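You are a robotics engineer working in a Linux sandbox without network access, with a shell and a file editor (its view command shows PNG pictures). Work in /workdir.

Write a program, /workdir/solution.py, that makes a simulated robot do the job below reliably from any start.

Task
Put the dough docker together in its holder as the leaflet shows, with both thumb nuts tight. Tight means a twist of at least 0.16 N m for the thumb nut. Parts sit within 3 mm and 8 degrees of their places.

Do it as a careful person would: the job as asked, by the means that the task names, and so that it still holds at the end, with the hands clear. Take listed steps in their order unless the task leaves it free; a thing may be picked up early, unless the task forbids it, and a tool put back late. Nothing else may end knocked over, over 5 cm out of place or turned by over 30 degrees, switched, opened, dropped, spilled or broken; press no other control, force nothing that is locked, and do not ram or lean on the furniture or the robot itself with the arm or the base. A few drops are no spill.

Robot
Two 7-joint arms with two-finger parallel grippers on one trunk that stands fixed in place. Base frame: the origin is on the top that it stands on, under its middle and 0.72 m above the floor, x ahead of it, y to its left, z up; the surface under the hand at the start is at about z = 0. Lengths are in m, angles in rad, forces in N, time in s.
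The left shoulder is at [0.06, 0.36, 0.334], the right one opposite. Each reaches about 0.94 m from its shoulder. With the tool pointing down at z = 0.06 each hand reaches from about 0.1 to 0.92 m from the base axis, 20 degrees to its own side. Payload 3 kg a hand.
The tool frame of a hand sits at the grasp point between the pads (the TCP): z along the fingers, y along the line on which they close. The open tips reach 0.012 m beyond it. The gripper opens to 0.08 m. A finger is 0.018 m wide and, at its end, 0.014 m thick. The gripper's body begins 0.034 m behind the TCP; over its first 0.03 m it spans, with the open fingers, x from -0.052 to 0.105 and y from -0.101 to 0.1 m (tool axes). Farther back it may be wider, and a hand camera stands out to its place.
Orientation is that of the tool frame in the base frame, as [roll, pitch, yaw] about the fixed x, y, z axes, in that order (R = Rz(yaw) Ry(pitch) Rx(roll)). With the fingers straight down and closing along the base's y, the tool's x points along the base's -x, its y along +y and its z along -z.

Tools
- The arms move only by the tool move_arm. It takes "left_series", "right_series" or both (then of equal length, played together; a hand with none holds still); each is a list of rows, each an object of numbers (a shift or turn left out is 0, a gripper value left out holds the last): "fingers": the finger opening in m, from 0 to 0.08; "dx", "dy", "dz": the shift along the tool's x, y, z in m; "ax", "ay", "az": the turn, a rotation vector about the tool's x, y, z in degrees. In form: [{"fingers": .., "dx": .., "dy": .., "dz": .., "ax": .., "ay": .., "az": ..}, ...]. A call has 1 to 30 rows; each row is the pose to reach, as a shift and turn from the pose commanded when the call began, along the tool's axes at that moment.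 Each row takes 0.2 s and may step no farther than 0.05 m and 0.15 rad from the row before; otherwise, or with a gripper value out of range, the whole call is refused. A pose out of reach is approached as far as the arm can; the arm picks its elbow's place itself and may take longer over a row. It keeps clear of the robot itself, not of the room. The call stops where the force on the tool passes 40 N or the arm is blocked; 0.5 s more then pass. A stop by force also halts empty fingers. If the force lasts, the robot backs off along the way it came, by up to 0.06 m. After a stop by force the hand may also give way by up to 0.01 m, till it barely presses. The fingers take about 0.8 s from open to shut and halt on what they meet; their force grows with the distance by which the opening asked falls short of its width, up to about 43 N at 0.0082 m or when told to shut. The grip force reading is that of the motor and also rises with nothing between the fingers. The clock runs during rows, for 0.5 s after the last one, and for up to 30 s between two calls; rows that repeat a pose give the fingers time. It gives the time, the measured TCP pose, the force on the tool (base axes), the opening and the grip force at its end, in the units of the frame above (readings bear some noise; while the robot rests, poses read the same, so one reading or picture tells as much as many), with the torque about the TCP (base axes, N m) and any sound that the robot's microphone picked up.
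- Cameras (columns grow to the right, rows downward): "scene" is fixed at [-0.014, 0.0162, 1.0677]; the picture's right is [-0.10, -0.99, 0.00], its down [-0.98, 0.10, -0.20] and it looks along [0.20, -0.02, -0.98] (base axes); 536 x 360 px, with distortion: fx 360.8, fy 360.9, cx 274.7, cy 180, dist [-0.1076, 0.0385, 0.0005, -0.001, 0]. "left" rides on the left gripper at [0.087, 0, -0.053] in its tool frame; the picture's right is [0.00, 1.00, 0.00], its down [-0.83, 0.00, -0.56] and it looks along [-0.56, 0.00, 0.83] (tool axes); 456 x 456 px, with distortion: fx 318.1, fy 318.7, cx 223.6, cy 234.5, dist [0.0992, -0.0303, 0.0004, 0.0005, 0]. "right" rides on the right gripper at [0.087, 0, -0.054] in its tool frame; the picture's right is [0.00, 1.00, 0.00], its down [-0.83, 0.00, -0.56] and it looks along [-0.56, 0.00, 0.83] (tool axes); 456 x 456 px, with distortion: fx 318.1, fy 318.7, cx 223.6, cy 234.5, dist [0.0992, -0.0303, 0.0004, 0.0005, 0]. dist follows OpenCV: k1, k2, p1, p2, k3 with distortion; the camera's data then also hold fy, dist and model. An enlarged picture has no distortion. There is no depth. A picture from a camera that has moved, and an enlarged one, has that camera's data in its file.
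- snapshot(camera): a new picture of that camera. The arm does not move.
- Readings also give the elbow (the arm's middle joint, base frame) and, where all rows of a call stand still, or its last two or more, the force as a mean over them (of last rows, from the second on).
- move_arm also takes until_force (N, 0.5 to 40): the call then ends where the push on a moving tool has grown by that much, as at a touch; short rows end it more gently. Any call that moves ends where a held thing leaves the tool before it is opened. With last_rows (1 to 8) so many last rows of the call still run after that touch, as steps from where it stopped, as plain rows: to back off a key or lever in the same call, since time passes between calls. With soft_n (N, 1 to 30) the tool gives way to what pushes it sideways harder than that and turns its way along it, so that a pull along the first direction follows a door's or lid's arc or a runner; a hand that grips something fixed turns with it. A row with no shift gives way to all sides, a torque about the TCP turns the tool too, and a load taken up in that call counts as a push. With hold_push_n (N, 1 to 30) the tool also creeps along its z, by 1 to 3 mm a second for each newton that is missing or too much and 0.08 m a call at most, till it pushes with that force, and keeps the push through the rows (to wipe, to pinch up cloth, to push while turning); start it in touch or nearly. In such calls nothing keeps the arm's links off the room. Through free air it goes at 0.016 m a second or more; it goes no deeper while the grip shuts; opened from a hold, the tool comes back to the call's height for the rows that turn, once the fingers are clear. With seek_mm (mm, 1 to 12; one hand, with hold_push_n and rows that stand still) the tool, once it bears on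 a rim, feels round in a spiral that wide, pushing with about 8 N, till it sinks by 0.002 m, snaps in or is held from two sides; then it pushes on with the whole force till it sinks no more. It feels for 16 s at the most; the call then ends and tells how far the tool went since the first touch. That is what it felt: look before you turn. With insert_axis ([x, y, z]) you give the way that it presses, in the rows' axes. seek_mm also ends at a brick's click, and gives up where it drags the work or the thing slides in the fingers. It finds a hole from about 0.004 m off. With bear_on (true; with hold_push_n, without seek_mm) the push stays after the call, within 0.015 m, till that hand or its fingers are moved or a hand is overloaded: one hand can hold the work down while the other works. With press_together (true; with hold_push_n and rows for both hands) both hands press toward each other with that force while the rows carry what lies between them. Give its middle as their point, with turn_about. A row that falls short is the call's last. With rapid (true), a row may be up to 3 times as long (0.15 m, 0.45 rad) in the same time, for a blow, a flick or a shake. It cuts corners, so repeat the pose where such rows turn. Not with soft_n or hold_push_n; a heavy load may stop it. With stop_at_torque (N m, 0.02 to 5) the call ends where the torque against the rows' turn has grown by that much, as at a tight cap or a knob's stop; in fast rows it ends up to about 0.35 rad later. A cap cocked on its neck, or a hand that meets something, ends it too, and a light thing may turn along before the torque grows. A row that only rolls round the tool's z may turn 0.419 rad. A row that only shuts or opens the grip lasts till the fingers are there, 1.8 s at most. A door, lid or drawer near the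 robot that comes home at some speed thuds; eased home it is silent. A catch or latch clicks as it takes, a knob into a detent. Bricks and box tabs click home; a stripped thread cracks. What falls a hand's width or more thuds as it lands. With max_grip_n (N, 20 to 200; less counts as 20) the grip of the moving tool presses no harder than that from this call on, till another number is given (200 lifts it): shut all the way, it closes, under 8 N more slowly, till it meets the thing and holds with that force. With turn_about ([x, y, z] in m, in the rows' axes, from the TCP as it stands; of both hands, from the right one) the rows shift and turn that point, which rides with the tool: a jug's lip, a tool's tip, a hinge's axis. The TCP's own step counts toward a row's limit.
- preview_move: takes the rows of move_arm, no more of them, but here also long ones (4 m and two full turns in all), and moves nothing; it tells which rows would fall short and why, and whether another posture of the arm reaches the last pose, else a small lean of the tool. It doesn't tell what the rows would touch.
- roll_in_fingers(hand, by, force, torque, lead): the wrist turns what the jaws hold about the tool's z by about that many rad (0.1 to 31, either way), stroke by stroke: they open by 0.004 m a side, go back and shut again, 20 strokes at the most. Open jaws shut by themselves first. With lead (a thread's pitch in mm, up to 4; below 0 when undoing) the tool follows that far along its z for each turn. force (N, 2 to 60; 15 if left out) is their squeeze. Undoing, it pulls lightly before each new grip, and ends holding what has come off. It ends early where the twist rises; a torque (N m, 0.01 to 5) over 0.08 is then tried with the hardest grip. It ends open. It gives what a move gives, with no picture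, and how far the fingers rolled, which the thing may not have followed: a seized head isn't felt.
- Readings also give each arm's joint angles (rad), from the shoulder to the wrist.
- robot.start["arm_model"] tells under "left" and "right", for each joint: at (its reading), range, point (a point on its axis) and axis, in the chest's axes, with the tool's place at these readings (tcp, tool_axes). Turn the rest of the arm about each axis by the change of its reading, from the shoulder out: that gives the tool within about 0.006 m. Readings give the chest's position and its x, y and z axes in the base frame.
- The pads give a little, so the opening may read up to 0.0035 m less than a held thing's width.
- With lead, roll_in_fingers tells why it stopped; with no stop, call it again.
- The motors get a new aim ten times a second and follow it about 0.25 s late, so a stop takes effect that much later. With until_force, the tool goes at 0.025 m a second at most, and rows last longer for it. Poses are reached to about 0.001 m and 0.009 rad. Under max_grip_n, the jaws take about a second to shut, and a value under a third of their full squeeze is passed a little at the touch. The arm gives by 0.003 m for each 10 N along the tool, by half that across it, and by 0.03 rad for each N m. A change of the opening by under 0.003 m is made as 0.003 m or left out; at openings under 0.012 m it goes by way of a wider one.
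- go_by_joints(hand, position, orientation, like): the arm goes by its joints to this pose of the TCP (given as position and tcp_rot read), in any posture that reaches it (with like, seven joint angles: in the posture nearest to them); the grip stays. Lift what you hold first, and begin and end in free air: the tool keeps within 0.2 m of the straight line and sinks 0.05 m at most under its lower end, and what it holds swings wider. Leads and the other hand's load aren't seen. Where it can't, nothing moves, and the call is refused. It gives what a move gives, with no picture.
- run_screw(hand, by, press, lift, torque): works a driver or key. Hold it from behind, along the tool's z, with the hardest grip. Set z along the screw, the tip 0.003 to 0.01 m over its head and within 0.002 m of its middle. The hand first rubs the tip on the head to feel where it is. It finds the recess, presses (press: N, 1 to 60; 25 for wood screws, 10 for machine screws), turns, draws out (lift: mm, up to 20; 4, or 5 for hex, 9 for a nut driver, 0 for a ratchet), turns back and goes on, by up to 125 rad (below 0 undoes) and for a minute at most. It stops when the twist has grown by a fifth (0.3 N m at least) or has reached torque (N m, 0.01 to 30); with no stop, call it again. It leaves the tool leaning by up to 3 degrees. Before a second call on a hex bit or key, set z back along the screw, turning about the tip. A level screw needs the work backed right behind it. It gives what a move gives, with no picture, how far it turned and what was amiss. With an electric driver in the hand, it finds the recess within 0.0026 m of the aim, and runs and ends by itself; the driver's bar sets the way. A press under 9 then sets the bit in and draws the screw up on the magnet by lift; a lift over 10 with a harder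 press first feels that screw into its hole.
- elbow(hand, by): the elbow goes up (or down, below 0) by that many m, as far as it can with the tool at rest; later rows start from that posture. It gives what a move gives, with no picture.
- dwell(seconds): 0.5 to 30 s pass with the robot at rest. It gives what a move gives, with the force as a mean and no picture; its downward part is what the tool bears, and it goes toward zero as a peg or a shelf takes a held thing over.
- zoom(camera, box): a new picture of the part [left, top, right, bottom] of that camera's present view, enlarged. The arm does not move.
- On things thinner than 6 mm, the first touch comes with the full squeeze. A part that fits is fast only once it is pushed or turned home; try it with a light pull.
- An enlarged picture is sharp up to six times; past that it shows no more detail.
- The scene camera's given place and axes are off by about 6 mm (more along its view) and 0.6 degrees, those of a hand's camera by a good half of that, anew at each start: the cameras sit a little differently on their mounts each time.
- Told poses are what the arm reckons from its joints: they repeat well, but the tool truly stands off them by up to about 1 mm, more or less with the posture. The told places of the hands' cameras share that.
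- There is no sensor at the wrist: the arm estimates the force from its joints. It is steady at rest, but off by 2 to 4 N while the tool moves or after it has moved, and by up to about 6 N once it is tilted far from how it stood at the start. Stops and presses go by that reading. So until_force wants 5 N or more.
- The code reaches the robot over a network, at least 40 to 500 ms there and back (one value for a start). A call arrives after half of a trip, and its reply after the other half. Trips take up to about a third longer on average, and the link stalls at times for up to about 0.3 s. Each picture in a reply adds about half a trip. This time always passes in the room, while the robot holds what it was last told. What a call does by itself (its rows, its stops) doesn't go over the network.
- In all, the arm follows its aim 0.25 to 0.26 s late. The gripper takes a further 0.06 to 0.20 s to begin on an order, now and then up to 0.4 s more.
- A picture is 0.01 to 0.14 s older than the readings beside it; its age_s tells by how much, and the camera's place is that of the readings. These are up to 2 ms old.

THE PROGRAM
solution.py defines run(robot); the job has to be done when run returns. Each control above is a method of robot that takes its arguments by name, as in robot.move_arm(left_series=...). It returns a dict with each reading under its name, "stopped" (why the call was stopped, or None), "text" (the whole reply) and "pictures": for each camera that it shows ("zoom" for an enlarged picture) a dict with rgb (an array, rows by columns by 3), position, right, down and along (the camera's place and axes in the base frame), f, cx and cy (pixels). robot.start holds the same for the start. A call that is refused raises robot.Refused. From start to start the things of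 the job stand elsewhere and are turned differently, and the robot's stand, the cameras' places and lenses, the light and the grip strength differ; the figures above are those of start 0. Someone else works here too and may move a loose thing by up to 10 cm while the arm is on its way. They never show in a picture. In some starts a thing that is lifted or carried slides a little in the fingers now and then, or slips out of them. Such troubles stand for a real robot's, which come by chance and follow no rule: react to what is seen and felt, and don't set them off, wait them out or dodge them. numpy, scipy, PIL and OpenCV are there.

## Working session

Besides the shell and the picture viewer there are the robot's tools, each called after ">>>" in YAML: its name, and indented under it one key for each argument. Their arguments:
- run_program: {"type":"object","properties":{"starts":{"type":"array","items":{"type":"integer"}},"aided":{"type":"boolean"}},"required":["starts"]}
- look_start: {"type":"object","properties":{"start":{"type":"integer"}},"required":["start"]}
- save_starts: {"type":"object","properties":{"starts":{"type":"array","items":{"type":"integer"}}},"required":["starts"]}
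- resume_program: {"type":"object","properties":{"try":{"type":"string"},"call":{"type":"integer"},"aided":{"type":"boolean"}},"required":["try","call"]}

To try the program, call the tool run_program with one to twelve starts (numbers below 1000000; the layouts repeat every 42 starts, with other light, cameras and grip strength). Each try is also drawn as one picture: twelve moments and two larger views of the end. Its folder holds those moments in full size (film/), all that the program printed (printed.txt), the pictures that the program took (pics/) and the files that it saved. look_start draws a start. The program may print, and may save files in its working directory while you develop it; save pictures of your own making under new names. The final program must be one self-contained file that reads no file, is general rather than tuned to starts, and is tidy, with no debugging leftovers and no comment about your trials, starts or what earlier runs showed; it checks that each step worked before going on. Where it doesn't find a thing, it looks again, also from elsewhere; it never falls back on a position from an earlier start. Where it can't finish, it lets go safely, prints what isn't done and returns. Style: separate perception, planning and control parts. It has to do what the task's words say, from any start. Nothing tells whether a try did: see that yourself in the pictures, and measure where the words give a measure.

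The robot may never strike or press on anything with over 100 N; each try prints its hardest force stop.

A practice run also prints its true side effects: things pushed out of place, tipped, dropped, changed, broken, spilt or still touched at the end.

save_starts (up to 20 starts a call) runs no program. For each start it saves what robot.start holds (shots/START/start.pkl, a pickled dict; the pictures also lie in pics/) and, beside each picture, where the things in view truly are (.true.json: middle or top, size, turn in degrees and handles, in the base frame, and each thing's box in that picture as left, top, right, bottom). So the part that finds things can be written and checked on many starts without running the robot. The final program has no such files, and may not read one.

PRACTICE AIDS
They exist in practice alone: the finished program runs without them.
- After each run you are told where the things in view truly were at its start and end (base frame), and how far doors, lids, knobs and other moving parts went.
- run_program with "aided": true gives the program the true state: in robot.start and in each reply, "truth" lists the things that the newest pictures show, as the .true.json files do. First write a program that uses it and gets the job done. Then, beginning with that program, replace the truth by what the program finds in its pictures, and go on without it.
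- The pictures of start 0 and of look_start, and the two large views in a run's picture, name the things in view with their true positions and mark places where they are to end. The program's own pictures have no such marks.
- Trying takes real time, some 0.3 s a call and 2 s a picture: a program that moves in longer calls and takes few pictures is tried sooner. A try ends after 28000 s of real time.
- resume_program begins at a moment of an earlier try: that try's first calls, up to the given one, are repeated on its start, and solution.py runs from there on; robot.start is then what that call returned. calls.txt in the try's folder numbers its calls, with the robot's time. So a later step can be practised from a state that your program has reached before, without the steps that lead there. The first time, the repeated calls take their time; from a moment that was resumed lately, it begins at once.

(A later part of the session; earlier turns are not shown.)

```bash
        except self.robot.Refused:
            return False
        return True

    def travel(self, pose, like=None):
        """Goes high over the top to a pose, by way of the ready pose if need be. Returns whether it is there."""
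        self.rise(TRAVEL_HEIGHT)
        if not self.swing(pose, like) and not (self.swing(self.ready) and self.swing(pose, like)):
            return False
        return self.is_at(pose, 0.01, 5 * DEG)

    def park(self):
        if not self.is_at(self.parking, 0.03, 10 * DEG) and not self.travel(self.parking):
            raise GaveUp(f"the {self.side} arm cannot get out of the way")

    def grip(self, force=SOFT_GRIP):
        self.play([{"fingers": 0.0}], max_grip_n=force)

    def open(self, opening=OPEN):
        self.play([{"fingers": opening}])

    def holds(self, kind):
        return -6 * MM < self.width - WIDTHS[kind] < 3 * MM

    def room_to_roll(self):
        """How far the wrist can roll back and forth, forth being clockwise as seen from above."""
        _, R, _, axes = self.model.forward(self.angles[None])
        return np.sort((self.model.limits[:, 6] + (0.35, -0.35) - self.angles[6]) * np.sign(axes[0, 6] @ R[0, :, 2]))

    def roll(self, angle, step=0.4, lead=0.0, press=0.0, **options):
        """Rolls about the fingers' axis and follows a thread of this lead."""
        count = int(abs(angle) / step) + 1
        self.play([{"az": share / DEG, "dz": press + lead * share / (2 * np.pi)}
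                   for share in angle * np.arange(1, count + 1) / count], **options)

    def let_go_twist(self, opening):
        """Opens, and tells the twist that the fingers bore: the arm's bias cancels in the difference."""
        held = self.moment
        self.open(opening)
        return held - self.moment

    def zoom(self, box):
        reply = self.robot.zoom(camera=self.side, box=[int(edge) for edge in box])
        return View(reply["pictures"]["zoom"], self.mount)

    def look_wide(self):
        return self.zoom((0, 0, *self.lens["rgb"].shape[1::-1]))

    def look_at(self, point, radius):
        """An enlarged picture of the ball of this radius round a point."""
        size = self.lens["rgb"].shape[0]
        local = (self.pose @ self.camera @ self.mount).inverse() @ point
        flat = local[:2] / local[2]
        pixel = (self.lens["cx"], self.lens["cy"]) + self.lens["f"] * flat * (1 + self.lens["dist"][0] * flat @ flat)
        half = int(np.clip(self.lens["f"] * radius / local[2] * np.sqrt(1 + flat @ flat), size / 12, size / 2))
        middle = np.clip(np.round(pixel), half, size - half)
        return self.zoom((*(middle - half), *(middle + half)))

    def aimed_at(self, point, distance, yaw, tilt):
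        """The tool pose that has a point in the middle of the picture, at this distance."""
        R = pointing_down(yaw, tilt)
        return Pose(point - R @ (self.camera @ (distance * UP)), R)
EOF
cat > src/g_job.py <<'EOF'


# ======================================================================================
# The job
# ======================================================================================

AXLE_ORDER = ("collar", *("wheel", "spacer") * 5, "wheel", "collar")
AXLE_LENGTH = 0.1435
PLATE_DEPTH = 0.010
THREAD_LEAD = 1 * MM
TWIST_WANTED = 0.26
STATIONS = (("right", 0.42, -0.28, 15), ("right", 0.22, -0.28, 30), ("right", 0.22, -0.04, 30),
            ("left", 0.42, -0.02, 15), ("left", 0.42, 0.22, 15), ("left", 0.22, 0.22, 30))
STATION_HEIGHT = 0.45
SPANS = {"collar": 0.014, "spacer": 0.013, "wheel": 0.03, "plate": 0.041, "nut": 0.016}


class Bench:
    """The two hands, and what is known of the things on the top."""

    def __init__(self, robot):
        self.hands = {side: Hand(robot, side) for side in SIDES}
        self.models = {side: hand.model for side, hand in self.hands.items()}
        self.active = None
        self.frame, self.columns, self.parts = None, None, []
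        self.stack_depth, self.nuts_on = AXLE_LENGTH, []

    def other(self, side):
        return self.hands[SIDES[1 - SIDES.index(side)]]

    def use(self, side):
        """The hand of this side, once the other one is out of its way."""
        self.other(side).park()
        self.active = side
        return self.hands[side]

    def stud(self, index):
        return self.frame @ Pose([index * STUD_SPAN * MM, 0, 0])

    def rooms(self, without=None):
        top = self.frame.t[2] - self.stack_depth + 0.02 * bool(self.nuts_on)
        blocks = robot_blocks(self.models.values()) + holder_blocks(self.frame, top)
        blocks += [block_of(part) for part in self.parts if part is not without]
        return {side: Room(blocks, self.columns, self.other(side).parked_balls) for side in SIDES}

    def station_views(self, side, x, y, tilt, count):
        hand = self.use(side)
        R = pointing_down(0, tilt * DEG)
        pose = Pose((x, y, STATION_HEIGHT) - R @ hand.camera.t, R)
        if not hand.travel(pose):
            return []
        views = [hand.look_wide()]
        for shift in ((0.045, 0, 0), (0, 0.045, 0))[:count - 1]:
            hand.move(pose.shifted(shift))
            views.append(hand.look_wide())
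        return views

    def survey(self):
        """Looks the top over, calibrates both cameras on the frame, and maps parts and obstacles."""
        groups = [(station[0], self.station_views(*station, count=3)) for station in STATIONS]
        views = [view for _, group in groups for view in group]
        self.take_holder(views)
        for side in reversed(SIDES[::-1] if self.active == "left" else SIDES):
            self.calibrate_camera(self.use(side))
        for side, group in groups:
            for view in group:
                view.camera = view.told @ self.hands[side].mount
        raised = np.vstack([raised_points(group) for _, group in groups if group])
        known = robot_blocks(self.models.values()) + holder_blocks(self.frame, 0.0)
        self.note(parts_in_all(views))
        self.columns = cKDTree(columns_under(raised, known + [block_of(part) for part in self.parts if part.score > 0.8]))

    def take_holder(self, views):
        holder = find_holder(views)
        if holder.score < 0.4:
            raise GaveUp("the holder is not in sight")
        self.frame = holder.pose

    def frame_shape(self):
        depth = self.stack_depth / MM
        bare = [min(45.0, depth), 40.0 if depth > Stud.LENGTH - 3 else depth]
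        return Frame([0 if index in self.nuts_on else length for index, length in enumerate(bare)])

    def frame_view(self, hand, radius):
        return hand.look_at(self.frame @ np.array([STUD_SPAN / 2, 0, -12]) * 1 if False else self.frame @ (np.array([STUD_SPAN / 2, 0, -12]) * MM), radius)

    def calibrate_camera(self, hand):
        inward = -1 if hand.side == "left" else 1
        views, frames = [], []
        for distance, yaw, tilt in ((0.17, 0, 10), (0.3, 0, 20), (0.15, 45, 30), (0.13, 90, 0), (0.13, 40, -5), (0.13, -15, 0)):
            middle = self.frame @ np.array([STUD_SPAN * MM / 2, 0, 0])
            pose = hand.aimed_at(middle, distance, inward * yaw * DEG, tilt * DEG)
            if not (hand.move(pose) if views else hand.travel(pose.at_height(TRAVEL_HEIGHT)) and hand.move(pose)):
                continue
            view = self.frame_view(hand, 0.05 if views else 0.06)
            guesses = [self.frame.turned(yaw * DEG * UP, middle) for yaw in ((0,) if views else range(-9, 10, 3))]
            fit = locate(view, self.frame_shape(), guesses, 0.012 if views else 0.025, (0.01, 0.01, 0.004, 0.02, 0.02, 0.1))
            if fit.score > 0.45:
                views.append(view)
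                frames.append(fit.pose)
                self.frame = frames[0]
        if len(views) < 3:
            raise GaveUp(f"the {hand.side} camera does not make out the frame's studs")
        hand.mount, self.frame, miss = calibrate(views, frames)
        hand.tip_height = self.frame.t[2]
        if miss > 0.6 * MM:
            raise GaveUp(f"the {hand.side} camera's views of the frame do not agree")

    def note(self, sightings):
        """Takes in parts that were seen; they replace what was thought to be in their places."""
        for seen in sightings:
            same = [part for part in self.parts if overlap(part, seen) or overlap(seen, part)]
            if len(same) == 1 and same[0].kind == seen.kind:
                same[0].pose, same[0].score = seen.pose, max(seen.score, same[0].score)
            elif seen.score > 0.8 or not same:
                self.parts = [part for part in self.parts if part not in same] + [seen]

    def search(self, kind):
        """Looks from one station after another until a part of this kind is in sight."""
        for station in sorted(STATIONS, key=lambda station: station[0] != self.active):
            self.note(parts_in_all(self.station_views(*station, count=3)))
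            if any(part.kind == kind and part.score > 0.75 for part in self.parts):
                return

    def refit_frame(self, hand):
        """Measures the frame anew, for it has play in its holder."""
        guess = self.frame.at_height(hand.tip_height)
        for radius in (0.004, 0.02):
            fit = locate(self.frame_view(hand, 0.04 + radius), self.frame_shape(), [guess], radius,
                         (0.005, 0.005, 0.0003, 0.015, 0.015, 0.03))
            if fit.score > 0.45:
                self.frame = fit.pose
                return True
        return False


class Fetcher:
    """Finds a part on the top and brings it up in one hand."""

    def __init__(self, bench):
        self.bench = bench

    def candidates(self, kind):
        """Sure sightings first, and among them those near the axle, where the room shrinks as the stack grows."""
        return sorted((part for part in self.bench.parts if part.kind == kind),
                      key=lambda part: (part.score < 0.75, np.linalg.norm(part.pose.t[:2] - self.bench.frame.t[:2])))

    def best_grasp(self, part):
        bench = self.bench

        def effort(grasp):
            there = bench.hands[grasp.side].is_at(backed_off(grasp.pose, TRAVEL_HEIGHT), 0.02, 9 * DEG)
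            return grasp.cost + 0.1 * (grasp.side != bench.active) - 0.5 * there

        return min(plan_grasps(part, bench.models, bench.rooms(part)), key=effort, default=None)

    def fetch(self, kind):
        """Returns the hand that holds a part of this kind, and the part's pose in the tool's frame."""
        bench, searches = self.bench, 0
        for _ in range(24):
            parts = self.candidates(kind)
            if not parts or (parts[0].score < 0.75 and not searches):
                if searches == 2:
                    break
                searches += 1
                bench.search(kind)
                continue
            part = parts[0]
            grasp = self.best_grasp(part)
            if grasp is None or grasp.cost > 2.6:
                if self.slide_out(part):
                    continue
            if grasp is None:
                bench.parts.remove(part)
                continue
            hand = bench.use(grasp.side)
            if not self.hover(hand, grasp):
                bench.parts.remove(part)
                continue
            grasp = self.best_grasp(part) if part in bench.parts else None
            if grasp and grasp.side == hand.side and hand.is_at(backed_off(grasp.pose, TRAVEL_HEIGHT), 0.02, 9 * DEG):
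                held = self.pick(hand, part, grasp.pose)
                if held:
                    return hand, held
        raise GaveUp(f"no {kind} could be found and picked up")

    def hover(self, hand, reach):
        """Goes above a place and takes in what lies around it now."""
        hand.rise(TRAVEL_HEIGHT, Hand.OPEN)
        if hand.width < Hand.OPEN - 5 * MM:
            hand.open()
        if not hand.travel(backed_off(reach.pose, TRAVEL_HEIGHT), reach.angles):
            return False
        self.bench.note([part for part in parts_in(hand.look_wide()) if part.score > 0.75])
        return True

    def approach(self, hand, part, pose, opening):
        """Comes down to just above a part and measures it. A part that is not there is struck off."""
        above = backed_off(pose, pose.t[2] + 0.03)
        if hand.move(backed_off(pose, TRAVEL_HEIGHT - 0.04), above, opening=opening) or hand.is_at(above, 0.01, 5 * DEG):
            view = hand.look_at(part.pose.t, SPANS[part.kind] + 0.008)
            guesses = [part.pose.turned(yaw * DEG * UP) for yaw in ((-5, 0, 5) if len(part.shape.yaws) > 1 else (0,))]
            fit = locate(view, part.shape, guesses, 0.008, (0.01, 0.01, 0.001, 0.01, 0.01, 0.1))
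            if fit.score > 0.55 * part.shape.usual_score and abs(fit.pose.t[2] - part.shape.height * MM) < 3 * MM:
                part.pose = fit.pose
                return True
        self.bench.parts.remove(part)
        hand.rise(TRAVEL_HEIGHT, Hand.OPEN)
        self.bench.note([part for part in parts_in(hand.look_wide()) if part.score > 0.75])
        return False

    def pick(self, hand, part, pose):
        if not self.approach(hand, part, pose, WIDTHS[part.kind] + SPARE_OPENING):
            return None
        yaw = min(grasp_yaws(part), key=lambda yaw: abs(wrap(yaw - heading(pose))))
        pose = grasp_pose(part, yaw, tilt_of(pose))
        hand.feel(backed_off(pose, pose.t[2] + 0.022), pose)
        if hand.is_at(pose, 2.5 * MM):
            hand.grip()
            if hand.holds(part.kind):
                self.bench.parts.remove(part)
                held = hand.pose.inverse() @ part.pose
                return held.shifted((0, -held.t[1], 0))
            hand.open(WIDTHS[part.kind] + SPARE_OPENING)
        hand.rise(TRAVEL_HEIGHT)
        return None

    def slide_out(self, part):
        """Draws a part that the fingers have no room to take out into the open, pressing on its face."""
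        bench = self.bench
        for reach, shift in plan_slides(part, bench.models, bench.rooms(part))[:1]:
            hand = bench.use(reach.side)
            before = part.pose.t
            if not self.hover(hand, reach):
                return False
            if part in bench.parts and np.linalg.norm(part.pose.t - before) < 5 * MM and self.approach(hand, part, reach.pose, 0.0):
                pose = tips_at(part.pose.t, heading(reach.pose), tilt_of(reach.pose), part.pose.t[2])
                hand.feel(pose.shifted(0.015 * UP), pose.shifted(-3 * MM * UP), force=6)
                pressed = hand.pose.at_height(pose.t[2] - 2 * MM)
                hand.move(pressed, pressed.shifted(shift), step=0.008)
                hand.rise(TRAVEL_HEIGHT)
                hand.open()
                part.pose, part.score = part.pose.shifted(shift), 0.76
                bench.note([part for part in parts_in(hand.look_wide()) if part.score > 0.75])
            return True
        return False

    def put_down(self, hand, kind, held):
        """Lays what a hand holds on an open place, from where it can be taken afresh."""
        bench = self.bench
        hand.rise(0.2)
        rest = plan_rest(kind, hand.side, hand.model, bench.rooms()[hand.side], levelled(hand.pose, held))
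        if rest is None or not hand.travel(backed_off(rest.pose, TRAVEL_HEIGHT), rest.angles):
            raise GaveUp(f"there is no room to put down the {kind}")
        if hand.holds(kind):
            hand.move(backed_off(rest.pose, 0.05))
            hand.feel(backed_off(rest.pose, 0.0145), force=6)
            lying = hand.pose @ held
            bench.parts.append(Part(kind, upright([*lying.t[:2], SHAPES[kind].height * MM], lying.yaw), 0.76))
        hand.open(WIDTHS[kind] + SPARE_OPENING)
        hand.rise(TRAVEL_HEIGHT, Hand.OPEN)


def levelled(tool, held):
    """The tool's pose with the tilt that brings the held part level, as far as the hand has room for."""
    up = held.R[:, 2]
    return Pose(tool.t, pointing_down(heading(tool), np.clip(np.arctan2(up[0], -up[2]), -25 * DEG, 40 * DEG)))


class Assembler:
    """Puts the parts in their places, one after another, and checks each."""

    def __init__(self, bench):
        self.bench, self.fetcher = bench, Fetcher(bench)

    def seat(self, kind, stud, phase):
        """The pose in which a part is to end."""
        bench = self.bench
        frame = upright(bench.stud(stud).t, bench.frame.yaw + phase)
        depth = Stud.LENGTH * MM if kind == "plate" else bench.stack_depth
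        if kind == "plate":
            frame = Pose((bench.stud(0).t + bench.stud(1).t) / 2, frame.R)
        return frame.shifted((SHAPES[kind].height * MM - depth) * UP)

    def tool_for(self, kind, held, goal):
        """The tool pose that puts the held part at the goal, with the fingers across the frame."""
        period = {"wheel": Wheel.PITCH, "plate": np.pi}.get(kind, 1e-3)
        tool = goal @ held.inverse()
        off = wrap(self.bench.frame.yaw - heading(tool), np.pi * 2)
        return tool.turned(period * np.round(off / period) * UP, goal.t)

    def measure_held(self, hand, kind, held):
        """The part's pose in the tool's frame as it is now, or None if it is not made out."""
        shape = SHAPES[kind]
        guess = hand.pose @ held
        view = hand.look_at(guess.t, SPANS[kind] + 0.008)
        fit = locate(view, shape, [guess], 0.008, (0.004, 0.004, 0.002, 0.1, 0.1, 0.1))
        return hand.pose.inverse() @ fit.pose if fit.score > 0.45 * shape.usual_score else None

    def bring(self, kind, stud, phase):
        """Brings a part over its stud. Returns the hand and the part's pose in it, or None."""
        hand, held = self.fetcher.fetch(kind)
        over = self.tool_for(kind, held, self.seat(kind, stud, phase)).at_height(TRAVEL_HEIGHT)
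        if not -5 * DEG < tilt_of(over) < 18 * DEG or hand.model.solve([over, over.at_height(0.135)])[1].min() < 0.03:
            self.fetcher.put_down(hand, kind, held)
            return None
        if hand.travel(over) and hand.holds(kind):
            return hand, held
        if hand.holds(kind):
            self.fetcher.put_down(hand, kind, held)
        else:
            self.lost(hand, kind)
        return None

    def lost(self, hand, kind):
        print(f"the {kind} slipped out of the {hand.side} hand")
        hand.open()
        hand.rise(TRAVEL_HEIGHT)
        self.bench.note([part for part in parts_in(hand.look_wide()) if part.score > 0.75])

    def thread(self, hand, held, kind, stud, phase):
        """Lowers the held part over its stud and lets go of it. Returns whether it came to that."""
        bench, height = self.bench, SHAPES[kind].height * MM
        for _ in range(4):
            if not bench.refit_frame(hand):
                raise GaveUp("the frame's studs are not in sight")
            tip = bench.frame.t[2]
            for gap in (0.015, 0.005):
                held = self.measure_held(hand, kind, held) or held
                if not hand.holds(kind):
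                    self.lost(hand, kind)
                    return False
                seat = self.seat(kind, stud, phase)
                above = self.tool_for(kind, held, seat.at_height(tip + height + gap))
                hand.move(above)
            seated = self.tool_for(kind, held, seat)
            end = seated.at_height(max(seated.t[2] + 0.7 * MM, deepest_over_studs(seated, bench.frame)))
            hand.feel(end)
            sunk = tip + height - (hand.pose @ held).t[2]
            if hand.pose.t[2] < end.t[2] + 2.5 * MM or (kind == "nut" and sunk > 2.8 * MM):
                hand.open(WIDTHS[kind] + SPARE_OPENING)
                return True
            print(f"the {kind} caught {sunk / MM:.0f} mm below the tip")
            hand.move(hand.pose.at_height(TRAVEL_HEIGHT - 0.03))
        self.fetcher.put_down(hand, kind, held)
        return False

    def measure_placed(self, hand, kind, guess, play):
        """The fit of a part on its stud, which may be up to `play` above or below the guess."""
        view = hand.look_at(guess.t, SPANS[kind] + 0.006 + play)
        shape = SHAPES[kind]
        guesses = [guess.shifted(rise * UP).turned(yaw * UP) for rise in np.arange(-play, play + 1e-4, 1.5 * MM)
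                   for yaw in (shape.yaws - 12 * DEG if kind == "wheel" else (0,))]
        best = sorted(guesses, key=lambda pose: -fit_score(view, shape, pose, 3.0))[:3]
        return max((locate(view, shape, [pose], 0.002, (0.001, 0.001, 0.002, 0.03, 0.03, 0.1), tries=1) for pose in best),
                   key=lambda fit: fit.score)

    def is_seated(self, hand, kind, stud, phase):
        seat = self.seat(kind, stud, phase)
        fit = self.measure_placed(hand, kind, seat, 3 * MM)
        return fit.score > 0.45 * SHAPES[kind].usual_score and abs(fit.pose.t[2] - seat.t[2]) < 2 * MM

    def place(self, kind, phase=0.0):
        bench = self.bench
        for _ in range(8):
            brought = self.bring(kind, 0, phase)
            if brought and self.thread(*brought, kind, 0, phase):
                hand = brought[0]
                hand.rise(bench.frame.t[2] + 0.05, Hand.OPEN if kind != "wheel" else None)
                if not self.is_seated(hand, kind, 0, phase):
                    raise GaveUp(f"the {kind} does not sit in its place")
                bench.stack_depth = PLATE_DEPTH if kind == "plate" else bench.stack_depth - SHAPES[kind].height * MM
                return
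        raise GaveUp(f"the {kind} could not be put in its place")

    def regrip_nut(self, hand, nut, back):
        """With open fingers, winds the wrist back and centres it on the nut. Returns the nut's pose."""
        hand.roll(back)
        fit = self.measure_placed(hand, "nut", nut, 1.5 * MM)
        if fit.score < 0.4:
            raise GaveUp("the nut is not in sight on its stud")
        hand.move(Pose(fit.pose.t + 1 * MM * UP, pointing_down(heading(hand.pose))))
        return upright(fit.pose.t)

    def fasten(self, stud):
        bench, opening = self.bench, WIDTHS["nut"] + 0.01
        for _ in range(8):
            brought = self.bring("nut", stud, 0.0)
            if brought and self.thread(*brought, "nut", stud, 0.0):
                break
        else:
            raise GaveUp("no nut could be set on the stud")
        hand, seat = brought[0], self.seat("nut", stud, 0.0)
        bench.nuts_on.append(stud)
        nut = seat.at_height(bench.frame.t[2] + 0.0116)
        hand.move(Pose(nut.t + 1 * MM * UP, pointing_down(heading(hand.pose))))
        for _ in range(16):
            nut = self.regrip_nut(hand, nut, hand.room_to_roll()[0])
            hand.grip()
            forth = hand.room_to_roll()[1]
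            hand.roll(forth, lead=THREAD_LEAD, press=0.5 * MM)
            twist = hand.let_go_twist(opening)
            nut = nut.shifted(-THREAD_LEAD * forth / (2 * np.pi) * UP)
            if twist > 0.08 and nut.t[2] < seat.t[2] + 1.5 * MM:
                break
        else:
            raise GaveUp("the nut does not run down its stud")
        for limit in (0.24, 0.3, 0.36, 0.42):
            nut = self.regrip_nut(hand, seat, min(0.0, hand.room_to_roll()[1] - 2.0))
            hand.grip(Hand.HARD_GRIP)
            hand.roll(1.0, step=0.035, stop_at_torque=limit)
            twist = hand.let_go_twist(opening)
            if twist > TWIST_WANTED:
                hand.rise(TRAVEL_HEIGHT)
                return twist
        raise GaveUp(f"the nut took a twist of only {twist:.2f} N m")


def run(robot):
    bench = Bench(robot)
    assembler = Assembler(bench)
    steps = [*AXLE_ORDER, "plate", "nut", "nut"]
    try:
        bench.survey()
        for count, kind in enumerate(list(steps)):
            if kind == "nut":
                print(f"nut tight with {assembler.fasten(1 - len(bench.nuts_on)):.2f} N m")
            else:
                assembler.place(kind, Wheel.PITCH / 2 * (kind == "wheel" and count % 4 == 3))
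            steps.pop(0)
    except (GaveUp, robot.Refused) as trouble:
        print(f"Not done, because {trouble}. Still to be put on: {', '.join(steps)}.")
    for hand in bench.hands.values():
        hand.rise(TRAVEL_HEIGHT)
EOF
python3 - <<'EOF'
s=open('/workdir/src/g_job.py').read()
s=s.replace("hand.look_at(self.frame @ np.array([STUD_SPAN / 2, 0, -12]) * 1 if False else self.frame @","hand.look_at(self.frame @")
s=s.replace('for side in reversed(SIDES[::-1] if self.active == "left" else SIDES):','for side in SIDES:')
open('/workdir/src/g_job.py','w').write(s)
s=open('/workdir/src/f_control.py').read()
s=s.replace("pointing_down(65 * DEG * outward))\n","pointing_down(65 * DEG * outward))\n        self.parked_balls = self.model.whole(self.model.solve([self.parking])[0][0])\n")
s=s.replace("        self.mount = Pose()\n","        self.mount, self.tip_height = Pose(), TIP_HEIGHT\n")
open('/workdir/src/f_control.py','w').write(s)
EOF
cat > devtail.py <<'EOF'


# ---------------- development logging (not part of the final program) ----------------
import pickle as _pk, time as _tm, os as _os, traceback as _tb
_LOG = open("dev.log", "w"); _N = [0]; _T = [0.0]; _TRUTH = [None]
def dlog(*a):
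    _LOG.write("%6.1f " % _T[0] + " ".join(str(x) for x in a) + "\n"); _LOG.flush()
def _p(pose): return "%s y%.1f l%.1f" % (np.round(pose.t * 1e3, 1).tolist(), pose.yaw / DEG, pose.lean / DEG)
def _tp(pose): return "%s h%.1f t%.1f" % (np.round(pose.t * 1e3, 1).tolist(), heading(pose) / DEG, tilt_of(pose) / DEG)
class _Spy:
    def __init__(s, robot): s._r = robot; s.start = robot.start; s.Refused = robot.Refused; s.calls = 0
    def __getattr__(s, name):
        f = getattr(s._r, name)
        def call(**kw):
            s.calls += 1
            try: r = f(**kw)
            except s.Refused as e:
                dlog("#%d" % s.calls, name, "REFUSED", str(e)[:200]); raise
            _T[0] = r.get("time_s", _T[0]); _TRUTH[0] = r.get("truth", _TRUTH[0])
            if name != "zoom":
                h = kw.get("hand") or ("left" if "left_series" in kw else "right")
                P = Pose(r[h + "_position"], Rotation.from_euler("xyz", r[h + "_tcp_rot"]).as_matrix())
                extra = [l for l in r["text"].split("\n") if l and not l.startswith(("left", "right", "chest", "time"))]
                dlog("#%d" % s.calls, name[:4], h[0], _tp(P), "w%.1f" % (1e3 * r[h + "_grip_width"]), "F", r[h + "_wrist_force"], "Mz", r[h + "_moment"][2],
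                     "q", np.round(r[h + "_joint angles"], 2).tolist(), {k: v for k, v in kw.items() if k in ("until_force", "stop_at_torque")} or "", r.get("stopped") or "", " ".join(extra)[:160])
            return r
        return call
_zoom0 = Hand.zoom
def _zoom(self, box):
    reply = self.robot.zoom(camera=self.side, box=[int(e) for e in box]); pic = reply["pictures"]["zoom"]
    v = View(pic, self.mount); v.n = self.robot.calls
    _os.makedirs("v", exist_ok=True)
    _pk.dump(dict(pic=dict(pic), mount=(self.mount.t, self.mount.R), tool=(self.pose.t, self.pose.R), truth=reply.get("truth")), open("v/%04d.pkl" % v.n, "wb"))
    return v
Hand.zoom = _zoom
_locate0 = locate
def locate(view, shape, guesses, radius, spread, tries=3):
    fit = _locate0(view, shape, guesses, radius, spread, tries)
    name = [k for k, v in SHAPES.items() if v is shape] or [type(shape).__name__]
    g = guesses[len(guesses) // 2]
    dlog("#%d" % view.n, "fit", name[0], "%.2f" % fit.score, _p(fit.pose), "d", np.round((fit.pose.t - g.t) * 1e3, 1).tolist())
    if fit.score > getattr(view, "best", -2):
        view.best = fit.score
        im = np.ascontiguousarray((np.clip(view.image ** 2 - 0.01, 0, 1) * 255).astype(np.uint8)[:, :, ::-1])
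        for p in outline(view, shape, fit.pose)[1]:
            cv2.circle(im, tuple(np.round(np.clip(p, -999, 999) * 16).astype(int).tolist()), 12, (0, 255, 0), -1, cv2.LINE_AA, 4)
        cv2.imwrite("v/%04d.jpg" % view.n, im)
    return fit
def _trace(cls, name, show=lambda *a: ""):
    f = getattr(cls, name)
    def g(self, *a, **k):
        dlog(">>", name, [x for x in a if isinstance(x, (str, int, float))])
        r = f(self, *a, **k)
        dlog("<<", name, show(self, r, *a))
        return r
    setattr(cls, name, g)
_trace(Bench, "survey", lambda s, r: "\n" + "\n".join("   %s %.2f %s" % (p.kind, p.score, _p(p.pose)) for p in s.parts))
_trace(Bench, "calibrate_camera", lambda s, r, h: "%s %s %s frame %s" % (h.side, np.round(h.mount.t * 1e3, 2), np.round(turn_vector(h.mount.R) / DEG, 2), _p(s.frame)))
_trace(Bench, "search")
_trace(Fetcher, "best_grasp", lambda s, r, p: "%s %s -> %s" % (p.kind, _p(p.pose), r and "%s %s cost %.2f" % (r.side, _tp(r.pose), r.cost)))
_trace(Fetcher, "slide_out", lambda s, r, p: r); _trace(Fetcher, "put_down")
_trace(Assembler, "place"); _trace(Assembler, "fasten"); _trace(Assembler, "lost")
_trace(Assembler, "measure_held", lambda s, r, *a: r and "%s %s" % (np.round(r.t * 1e3, 1), np.round(r.R[:, 2], 3)))
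_run0 = run
def run(robot):
    try: _run0(_Spy(robot))
    except Exception:
        dlog(_tb.format_exc()); print(_tb.format_exc()[-900:])
EOF
cat > build.py <<'EOF'
import glob,sys
s=''.join(open(f).read() for f in sorted(glob.glob('/workdir/src/*.py')))
if 'final' not in sys.argv:
    s+=open('/workdir/devtail.py').read()
    for a in sys.argv[1:]: s+=open(a).read()
open('/workdir/solution.py','w').write(s); compile(s,'solution.py','exec'); print(len(s.split('\n')),'lines')
EOF
python3 build.py && cat > t5.py <<'EOF'
from t4 import *
FR[12]=np.array([0.28,-0.13]); FR[33]=FR[34]=np.array([0.28,-0.03])
import collections; C=collections.Counter(); t0=time.time()
class R: pass
for s in range(42):
    st,T,models,parts,frame=scene(s); A=frame.t; pts=[]
    rb=R(); rb.start=st; hands={h:Hand(rb,h) for h in SIDES}
    for dx,h in ((0.0,0.09),(0.075,0.09),(0.145,0.126)):
        pts.append(lattice((A[0]+dx-0.024,A[0]+dx+0.024),(A[1]+0.326,A[1]+0.374),np.arange(0,h,0.006),0.006))
    leaf=[t for t in T if 'docker leaflet' in t['name']]
    if leaf:
        L=upright(leaf[0]['centre'][:2]+[0],(leaf[0]['yaw']+90)*DEG)
        for z in np.arange(0,0.24,0.006): pts.append(L@lattice((-0.089+z*0.62,-0.08+z*0.62),(-0.21,0.21),(z,),0.006))
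    tree=cKDTree(np.vstack(pts))
    m=[round(models[h].solve([Pose([*A[:2],0.135],pointing_down(y*DEG,t*DEG)) for y in(-15,15) for t in (0,14)])[1].min(),2) for h in SIDES]
    C[('reach',tuple(np.round(A[:2],2).tolist()),str(m))]+=1
    for p in parts:
        top=dict(nut=0.17,plate=0.144,collar=0.135,spacer=0.08,wheel=0.06)[p.kind]
        blocks=robot_blocks(models.values())+holder_blocks(frame,top)+[block_of(o) for o in parts if o is not p]
        rooms={h:Room(blocks,tree,hands[o].parked_balls) for h,o in (SIDES,SIDES[::-1])}
        G=sorted(plan_grasps(p,models,rooms),key=lambda g:g.cost)
        C[round(tilt_of(G[0].pose)/DEG) if G else None]+=1
        if not G or G[0].cost>2.6:
            t=time.time(); S=plan_slides(p,models,rooms)
            print(s,p.kind,np.round(p.pose.t[:2]-A[:2],3),G and round(G[0].cost,1),S and (S[0][0].side,round(heading(S[0][0].pose)/DEG),round(tilt_of(S[0][0].pose)/DEG),round(S[0][0].cost,1),np.round(S[0][1][:2],3).tolist()),'%.1fs'%(time.time()-t))
print(C)
EOF
python3 t5.py
```

```text
1597 lines
1 collar [-0.059  0.031] 3.4 [] 0.4s
11 plate [ 0.008 -0.093] [] ('left', 105, -14, np.float64(0.1), [-0.065, -0.027]) 2.5s
12 spacer [0.011 0.021] [] [] 0.3s
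12 wheel [0.055 0.406] 2.8 ('left', 90, 25, np.float64(1.1), [0.027, 0.065]) 1.6s
12 wheel [0.165 0.341] [] [] 0.2s
12 spacer [0.013 0.321] [] [] 0.4s
12 plate [0.15  0.024] [] [] 0.3s
12 nut [ 0.012 -0.022] [] [] 0.3s
17 plate [ 0.082 -0.101] [] ('right', 90, 0, np.float64(0.1), [0.037, -0.015]) 2.8s
20 plate [ 0.109 -0.093] [] ('left', 105, -14, np.float64(0.1), [0.037, -0.015]) 2.7s
21 plate [-0.166 -0.231] [] ('left', 45, 25, np.float64(0.1), [0.049, 0.049]) 4.2s
30 plate [ 0.156 -0.074] [] ('right', 75, -28, np.float64(0.5), [-0.0, -0.07]) 6.6s
33 plate [-0.005 -0.091] [] ('left', 105, -14, np.float64(0.1), [-0.028, -0.028]) 2.3s
Counter({0: 504, 14: 78, -25: 28, ('reach', (0.28, -0.03), '[np.float64(0.46), np.float64(0.3)]'): 21, -18: 15, 30: 13, None: 11, ('reach', (0.28, 0.07), '[np.float64(0.2), np.float64(0.58)]'): 10, -10: 4, ('reach', (0.23, 0.02), '[np.float64(0.25), np.float64(0.36)]'): 3, ('reach', (0.28, -0.13), '[np.float64(0.67), np.float64(0.05)]'): 3, ('reach', (0.28, 0.07), '[np.float64(0.19), np.float64(0.58)]'): 2, ('reach', (0.23, -0.08), '[np.float64(0.54), np.float64(0.08)]'): 2, ('reach', (0.23, 0.02), '[np.float64(0.24), np.float64(0.36)]'): 1})
```

```bash
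cd /workdir; wc -l src/*.py devtail.py build.py; cat src/a_common.py src/b_models.py
```

```text
   88 src/a_common.py
  182 src/b_models.py
  196 src/c_vision.py
  200 src/d_survey.py
  294 src/e_plan.py
  134 src/f_control.py
  434 src/g_job.py
   68 devtail.py
    6 build.py
 1602 total
"""Puts the dough docker together in its holder and tightens its two thumb nuts.

The file has four parts: perception (what the hand cameras show), planning (which hand goes
where, clear of what), control (the calls to the robot) and the job itself.
Lengths are in metres and angles in radians unless a name or a comment says otherwise.
"""
from dataclasses import dataclass
from functools import cached_property

import cv2
import numpy as np
from scipy.optimize import least_squares
from scipy.spatial import cKDTree
from scipy.spatial.transform import Rotation

MM = 1e-3
DEG = np.pi / 180
UP = np.array([0.0, 0.0, 1.0])
SIDES = ("left", "right")


def turn(vector):
    """The rotation matrix of a rotation vector."""
    return cv2.Rodrigues(np.asarray(vector, float))[0]


def turn_vector(matrix):
    return Rotation.from_matrix(matrix).as_rotvec()


def wrap(angle, period=2 * np.pi):
    return (angle + period / 2) % period - period / 2


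class Pose:
    """A rigid placement: `pose @ pose` chains two, `pose @ points` places points."""

    def __init__(self, t=(0.0, 0.0, 0.0), R=None):
        self.t = np.array(t, float)
        self.R = np.eye(3) if R is None else np.array(R, float)

    def __matmul__(self, other):
        if isinstance(other, Pose):
            return Pose(self @ other.t, self.R @ other.R)
        return np.asarray(other, float) @ self.R.T + self.t

    def inverse(self):
        return Pose(-self.R.T @ self.t, self.R.T)

    def shifted(self, shift):
        return Pose(self.t + shift, self.R)

    def at_height(self, z):
        return Pose([self.t[0], self.t[1], z], self.R)

    def turned(self, vector, about=None):
        """Turned by a rotation vector of the outer frame, about a point (or its own origin)."""
        about = self.t if about is None else about
        rotation = turn(vector)
        return Pose(about + rotation @ (self.t - about), rotation @ self.R)

    @property
    def yaw(self):
        return float(np.arctan2(self.R[1, 0], self.R[0, 0]))

    @property
    def lean(self):
        """The angle between its z axis and the vertical."""
        return float(np.arccos(np.clip(self.R[2, 2], -1, 1)))


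def upright(position, yaw=0.0):
    return Pose(position, turn(yaw * UP))


def pointing_down(yaw, tilt=0.0):
    """Tool axes with the camera behind the fingers as seen along `yaw`; `tilt` raises the camera."""
    return turn(yaw * UP) @ np.diag([-1.0, 1.0, -1.0]) @ turn([0.0, tilt, 0.0])


def heading(tool):
    """The yaw of a tool pose, as `pointing_down` counts it."""
    return float(np.arctan2(-tool.R[0, 1], tool.R[1, 1]))


def tilt_of(tool):
    """The tilt of a tool pose, as `pointing_down` counts it."""
    return float(np.arctan2(tool.R[2, 0], -tool.R[2, 2]))


# ======================================================================================
# Perception: the shapes of the things
# ======================================================================================

def circle(radius, z, x=0.0, start=0.0, stop=2 * np.pi):
    """Points and tangents along a level circle or arc (mm)."""
    count = int((32 if radius < 4.2 else 48 if radius < 7.5 else 80) * (stop - start) / (2 * np.pi) + 0.5)
    a = start + (np.arange(count) + 0.5) * (stop - start) / count
    points = np.c_[x + radius * np.cos(a), radius * np.sin(a), np.full(count, z)]
    return points, np.c_[-np.sin(a), np.cos(a), np.zeros(count)]


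def segment(start, stop, step=0.8):
    """Points and tangents along a straight edge (mm)."""
    start, stop = np.array(start, float), np.array(stop, float)
    length = np.linalg.norm(stop - start)
    count = max(2, int(length / step))
    points = start + np.outer((np.arange(count) + 0.5) / count, stop - start)
    return points, np.tile((stop - start) / length, (count, 1))


def flanks(start, stop, radii, eye, step=0.8):
    """The two outline edges of a cylinder or slim cone as seen from `eye` (mm)."""
    start, stop = np.array(start, float), np.array(stop, float)
    side = np.cross(stop - start, eye - start)
    side /= np.linalg.norm(side) + 1e-9
    return [segment(start + s * radii[0] * side, stop + s * radii[1] * side, step) for s in (-1, 1)]


class Shape:
    """A solid that tells which of its edges an eye sees. Its own figures are in mm."""
    yaws = (0.0,)
    usual_score = 0.9

    def curves(self, eye):
        raise NotImplementedError

    def contains(self, points):
        raise NotImplementedError

    def edges(self, eye):
        """Points (m) and tangents of the edges in sight of `eye` (m), in the shape's frame."""
        eye = np.asarray(eye) / MM
        points, tangents = (np.vstack(part) for part in zip(*self.curves(eye)))
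        towards = eye - points
        towards /= np.linalg.norm(towards, axis=1, keepdims=True)
        probes = points[:, None] + np.geomspace(0.6, 50, 22)[:, None] * towards[:, None]
        seen = ~self.contains(probes).any(axis=1)
        return points[seen] * MM, tangents[seen]


def in_tube(points, inner, outer, low, high, x=0.0, slack=0.15):
    radius, z = np.hypot(points[..., 0] - x, points[..., 1]), points[..., 2]
    return (radius > inner + slack) & (radius < outer - slack) & (z > low + slack) & (z < high - slack)


class Ring(Shape):
    """A chamfered ring. As with every part, the origin is the middle of its upper face."""

    def __init__(self, radius, height, bore=5.5, mouth=1.0, bevel=0.5):
        self.radius, self.height, self.bore, self.mouth, self.bevel = radius, height, bore, mouth, bevel

    def curves(self, eye):
        r, h, b = self.radius, self.height, self.bevel
        return [circle(self.bore + self.mouth, 0), circle(self.bore, -self.mouth),
                circle(self.bore, self.mouth - h), circle(r - b, 0), circle(r, -b), circle(r, b - h),
                *flanks((0, 0, -b), (0, 0, b - h), (r, r), eye)]

    def contains(self, points):
        depth = -points[..., 2]
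        inner = self.bore + np.maximum(0, self.mouth - depth)
        outer = self.radius - np.maximum(0, self.bevel - depth)
        return in_tube(points, inner, outer, -self.height, 0)


class Wheel(Ring):
    """A hub with twelve pins, the first along x."""
    PITCH = np.pi / 6
    REACH = 29.0
    PIN_RADII = (3.5, 1.7)
    yaws = np.arange(0, 30, 6) * DEG
    usual_score = 0.76

    def curves(self, eye):
        r = self.radius
        found = [circle(self.bore, -self.mouth), circle(self.bore, -self.mouth),
                 circle(self.bore, self.mouth - self.height), circle(r - self.bevel, 0), circle(r, -self.bevel)]
        middle = np.array([0, 0, -self.height / 2])
        for a in np.arange(12) * self.PITCH:
            out = np.array([np.cos(a), np.sin(a), 0])
            found += flanks(middle + (r + 1) * out, middle + (self.REACH - 1) * out, self.PIN_RADII, eye, 1.3)
        return found

    def contains(self, points):
        radius = np.hypot(points[..., 0], points[..., 1])
        off = wrap(np.arctan2(points[..., 1], points[..., 0]), self.PITCH)
        along = radius * np.cos(off)
        beside = np.hypot(radius * np.sin(off), points[..., 2] + self.height / 2)
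        girth = np.interp(along, (self.radius + 1, self.REACH - 1), self.PIN_RADII) - 0.5
        return super().contains(points) | ((along > self.radius) & (along < self.REACH) & (beside < girth))


class Nut(Shape):
    """A knurled head on a short neck."""
    radius, height, bore, face, head = 12.9, 16.0, 3.3, 12.0, 12.0

    def curves(self, eye):
        return [circle(self.bore, 0), circle(self.bore, 0), circle(self.face, 0), circle(self.face, -self.head),
                *flanks((0, 0, -1), (0, 0, 1 - self.head), (self.radius, self.radius), eye)]

    def contains(self, points):
        return in_tube(points, self.bore, self.face, -self.head, 0)


STUD_SPAN = 52.0


class Plate(Shape):
    """The side plate, its two holes along x."""
    radius, height, bore, half = 14.0, 9.0, 3.55, STUD_SPAN / 2
    yaws = np.arange(0, 180, 7.5) * DEG

    def curves(self, eye):
        r, found = self.radius, []
        for s in (-1, 1):
            found += [circle(self.bore, 0, s * self.half)] * 2
            for z in (0, -self.height):
                found += [circle(r, z, s * self.half, -s * np.pi / 2, -s * np.pi / 2 + np.pi),
                          segment((-self.half, s * r, z), (self.half, s * r, z), 1.5)]
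        return found

    def contains(self, points):
        x, y, z = np.abs(points[..., 0]), points[..., 1], points[..., 2]
        body = np.hypot(np.maximum(0, x - self.half), y) < self.radius - 0.15
        return body & (np.hypot(x - self.half, y) > self.bore + 0.15) & (z < -0.15) & (z > 0.15 - self.height)


class Stud(Shape):
    """The upper end of the axle or of the bridge post; the origin is the tip of its thread."""
    LENGTH = 19.0

    def __init__(self, radius, bevel, bare):
        self.radius, self.bevel, self.bare = radius, bevel, bare

    def curves(self, eye):
        r, top, b = self.radius, -self.LENGTH, self.bevel
        found = [circle(2, 0), circle(2, 0), *flanks((0, 0, 0), (0, 0, -2), (2, 3), eye, 0.5),
                 *flanks((0, 0, -2), (0, 0, max(top, -self.bare)), (3, 3), eye, 0.6)]
        if self.bare > self.LENGTH:
            found += [circle(3, top + 0.3), circle(r - b, top), circle(r, top - b)]
        if self.bare > self.LENGTH + 3:
            found += flanks((0, 0, top - b), (0, 0, -self.bare), (r, r), eye)
        return found

    def contains(self, points):
        z = points[..., 2]
        shaft = self.radius - np.maximum(0, z + self.LENGTH + self.bevel)
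        outer = np.where(z > -self.LENGTH, np.minimum(2.9, 2 - z / 2), shaft)
        return in_tube(points, -1, outer, -150, 0)


class Frame(Shape):
    """The tops of the axle and the bridge post; the origin is the axle's tip, x points to the handle.

    `bare` tells how far below their tips the two stand free.
    """

    def __init__(self, bare=(45.0, 40.0)):
        both = ((Stud(5.0, 0.6, bare[0]), np.zeros(3)), (Stud(9.0, 0.0, bare[1]), np.array([STUD_SPAN, 0, 0])))
        self.studs = [(stud, at) for stud, at in both if stud.bare > 0]

    def curves(self, eye):
        return [(points + at, tangents) for stud, at in self.studs for points, tangents in stud.curves(eye - at)]

    def contains(self, points):
        return np.any([stud.contains(points - at) for stud, at in self.studs], axis=0)


SHAPES = {"collar": Ring(12.5, 9.0), "spacer": Ring(11.0, 10.0), "wheel": Wheel(19.0, 9.0),
          "plate": Plate(), "nut": Nut()}
```

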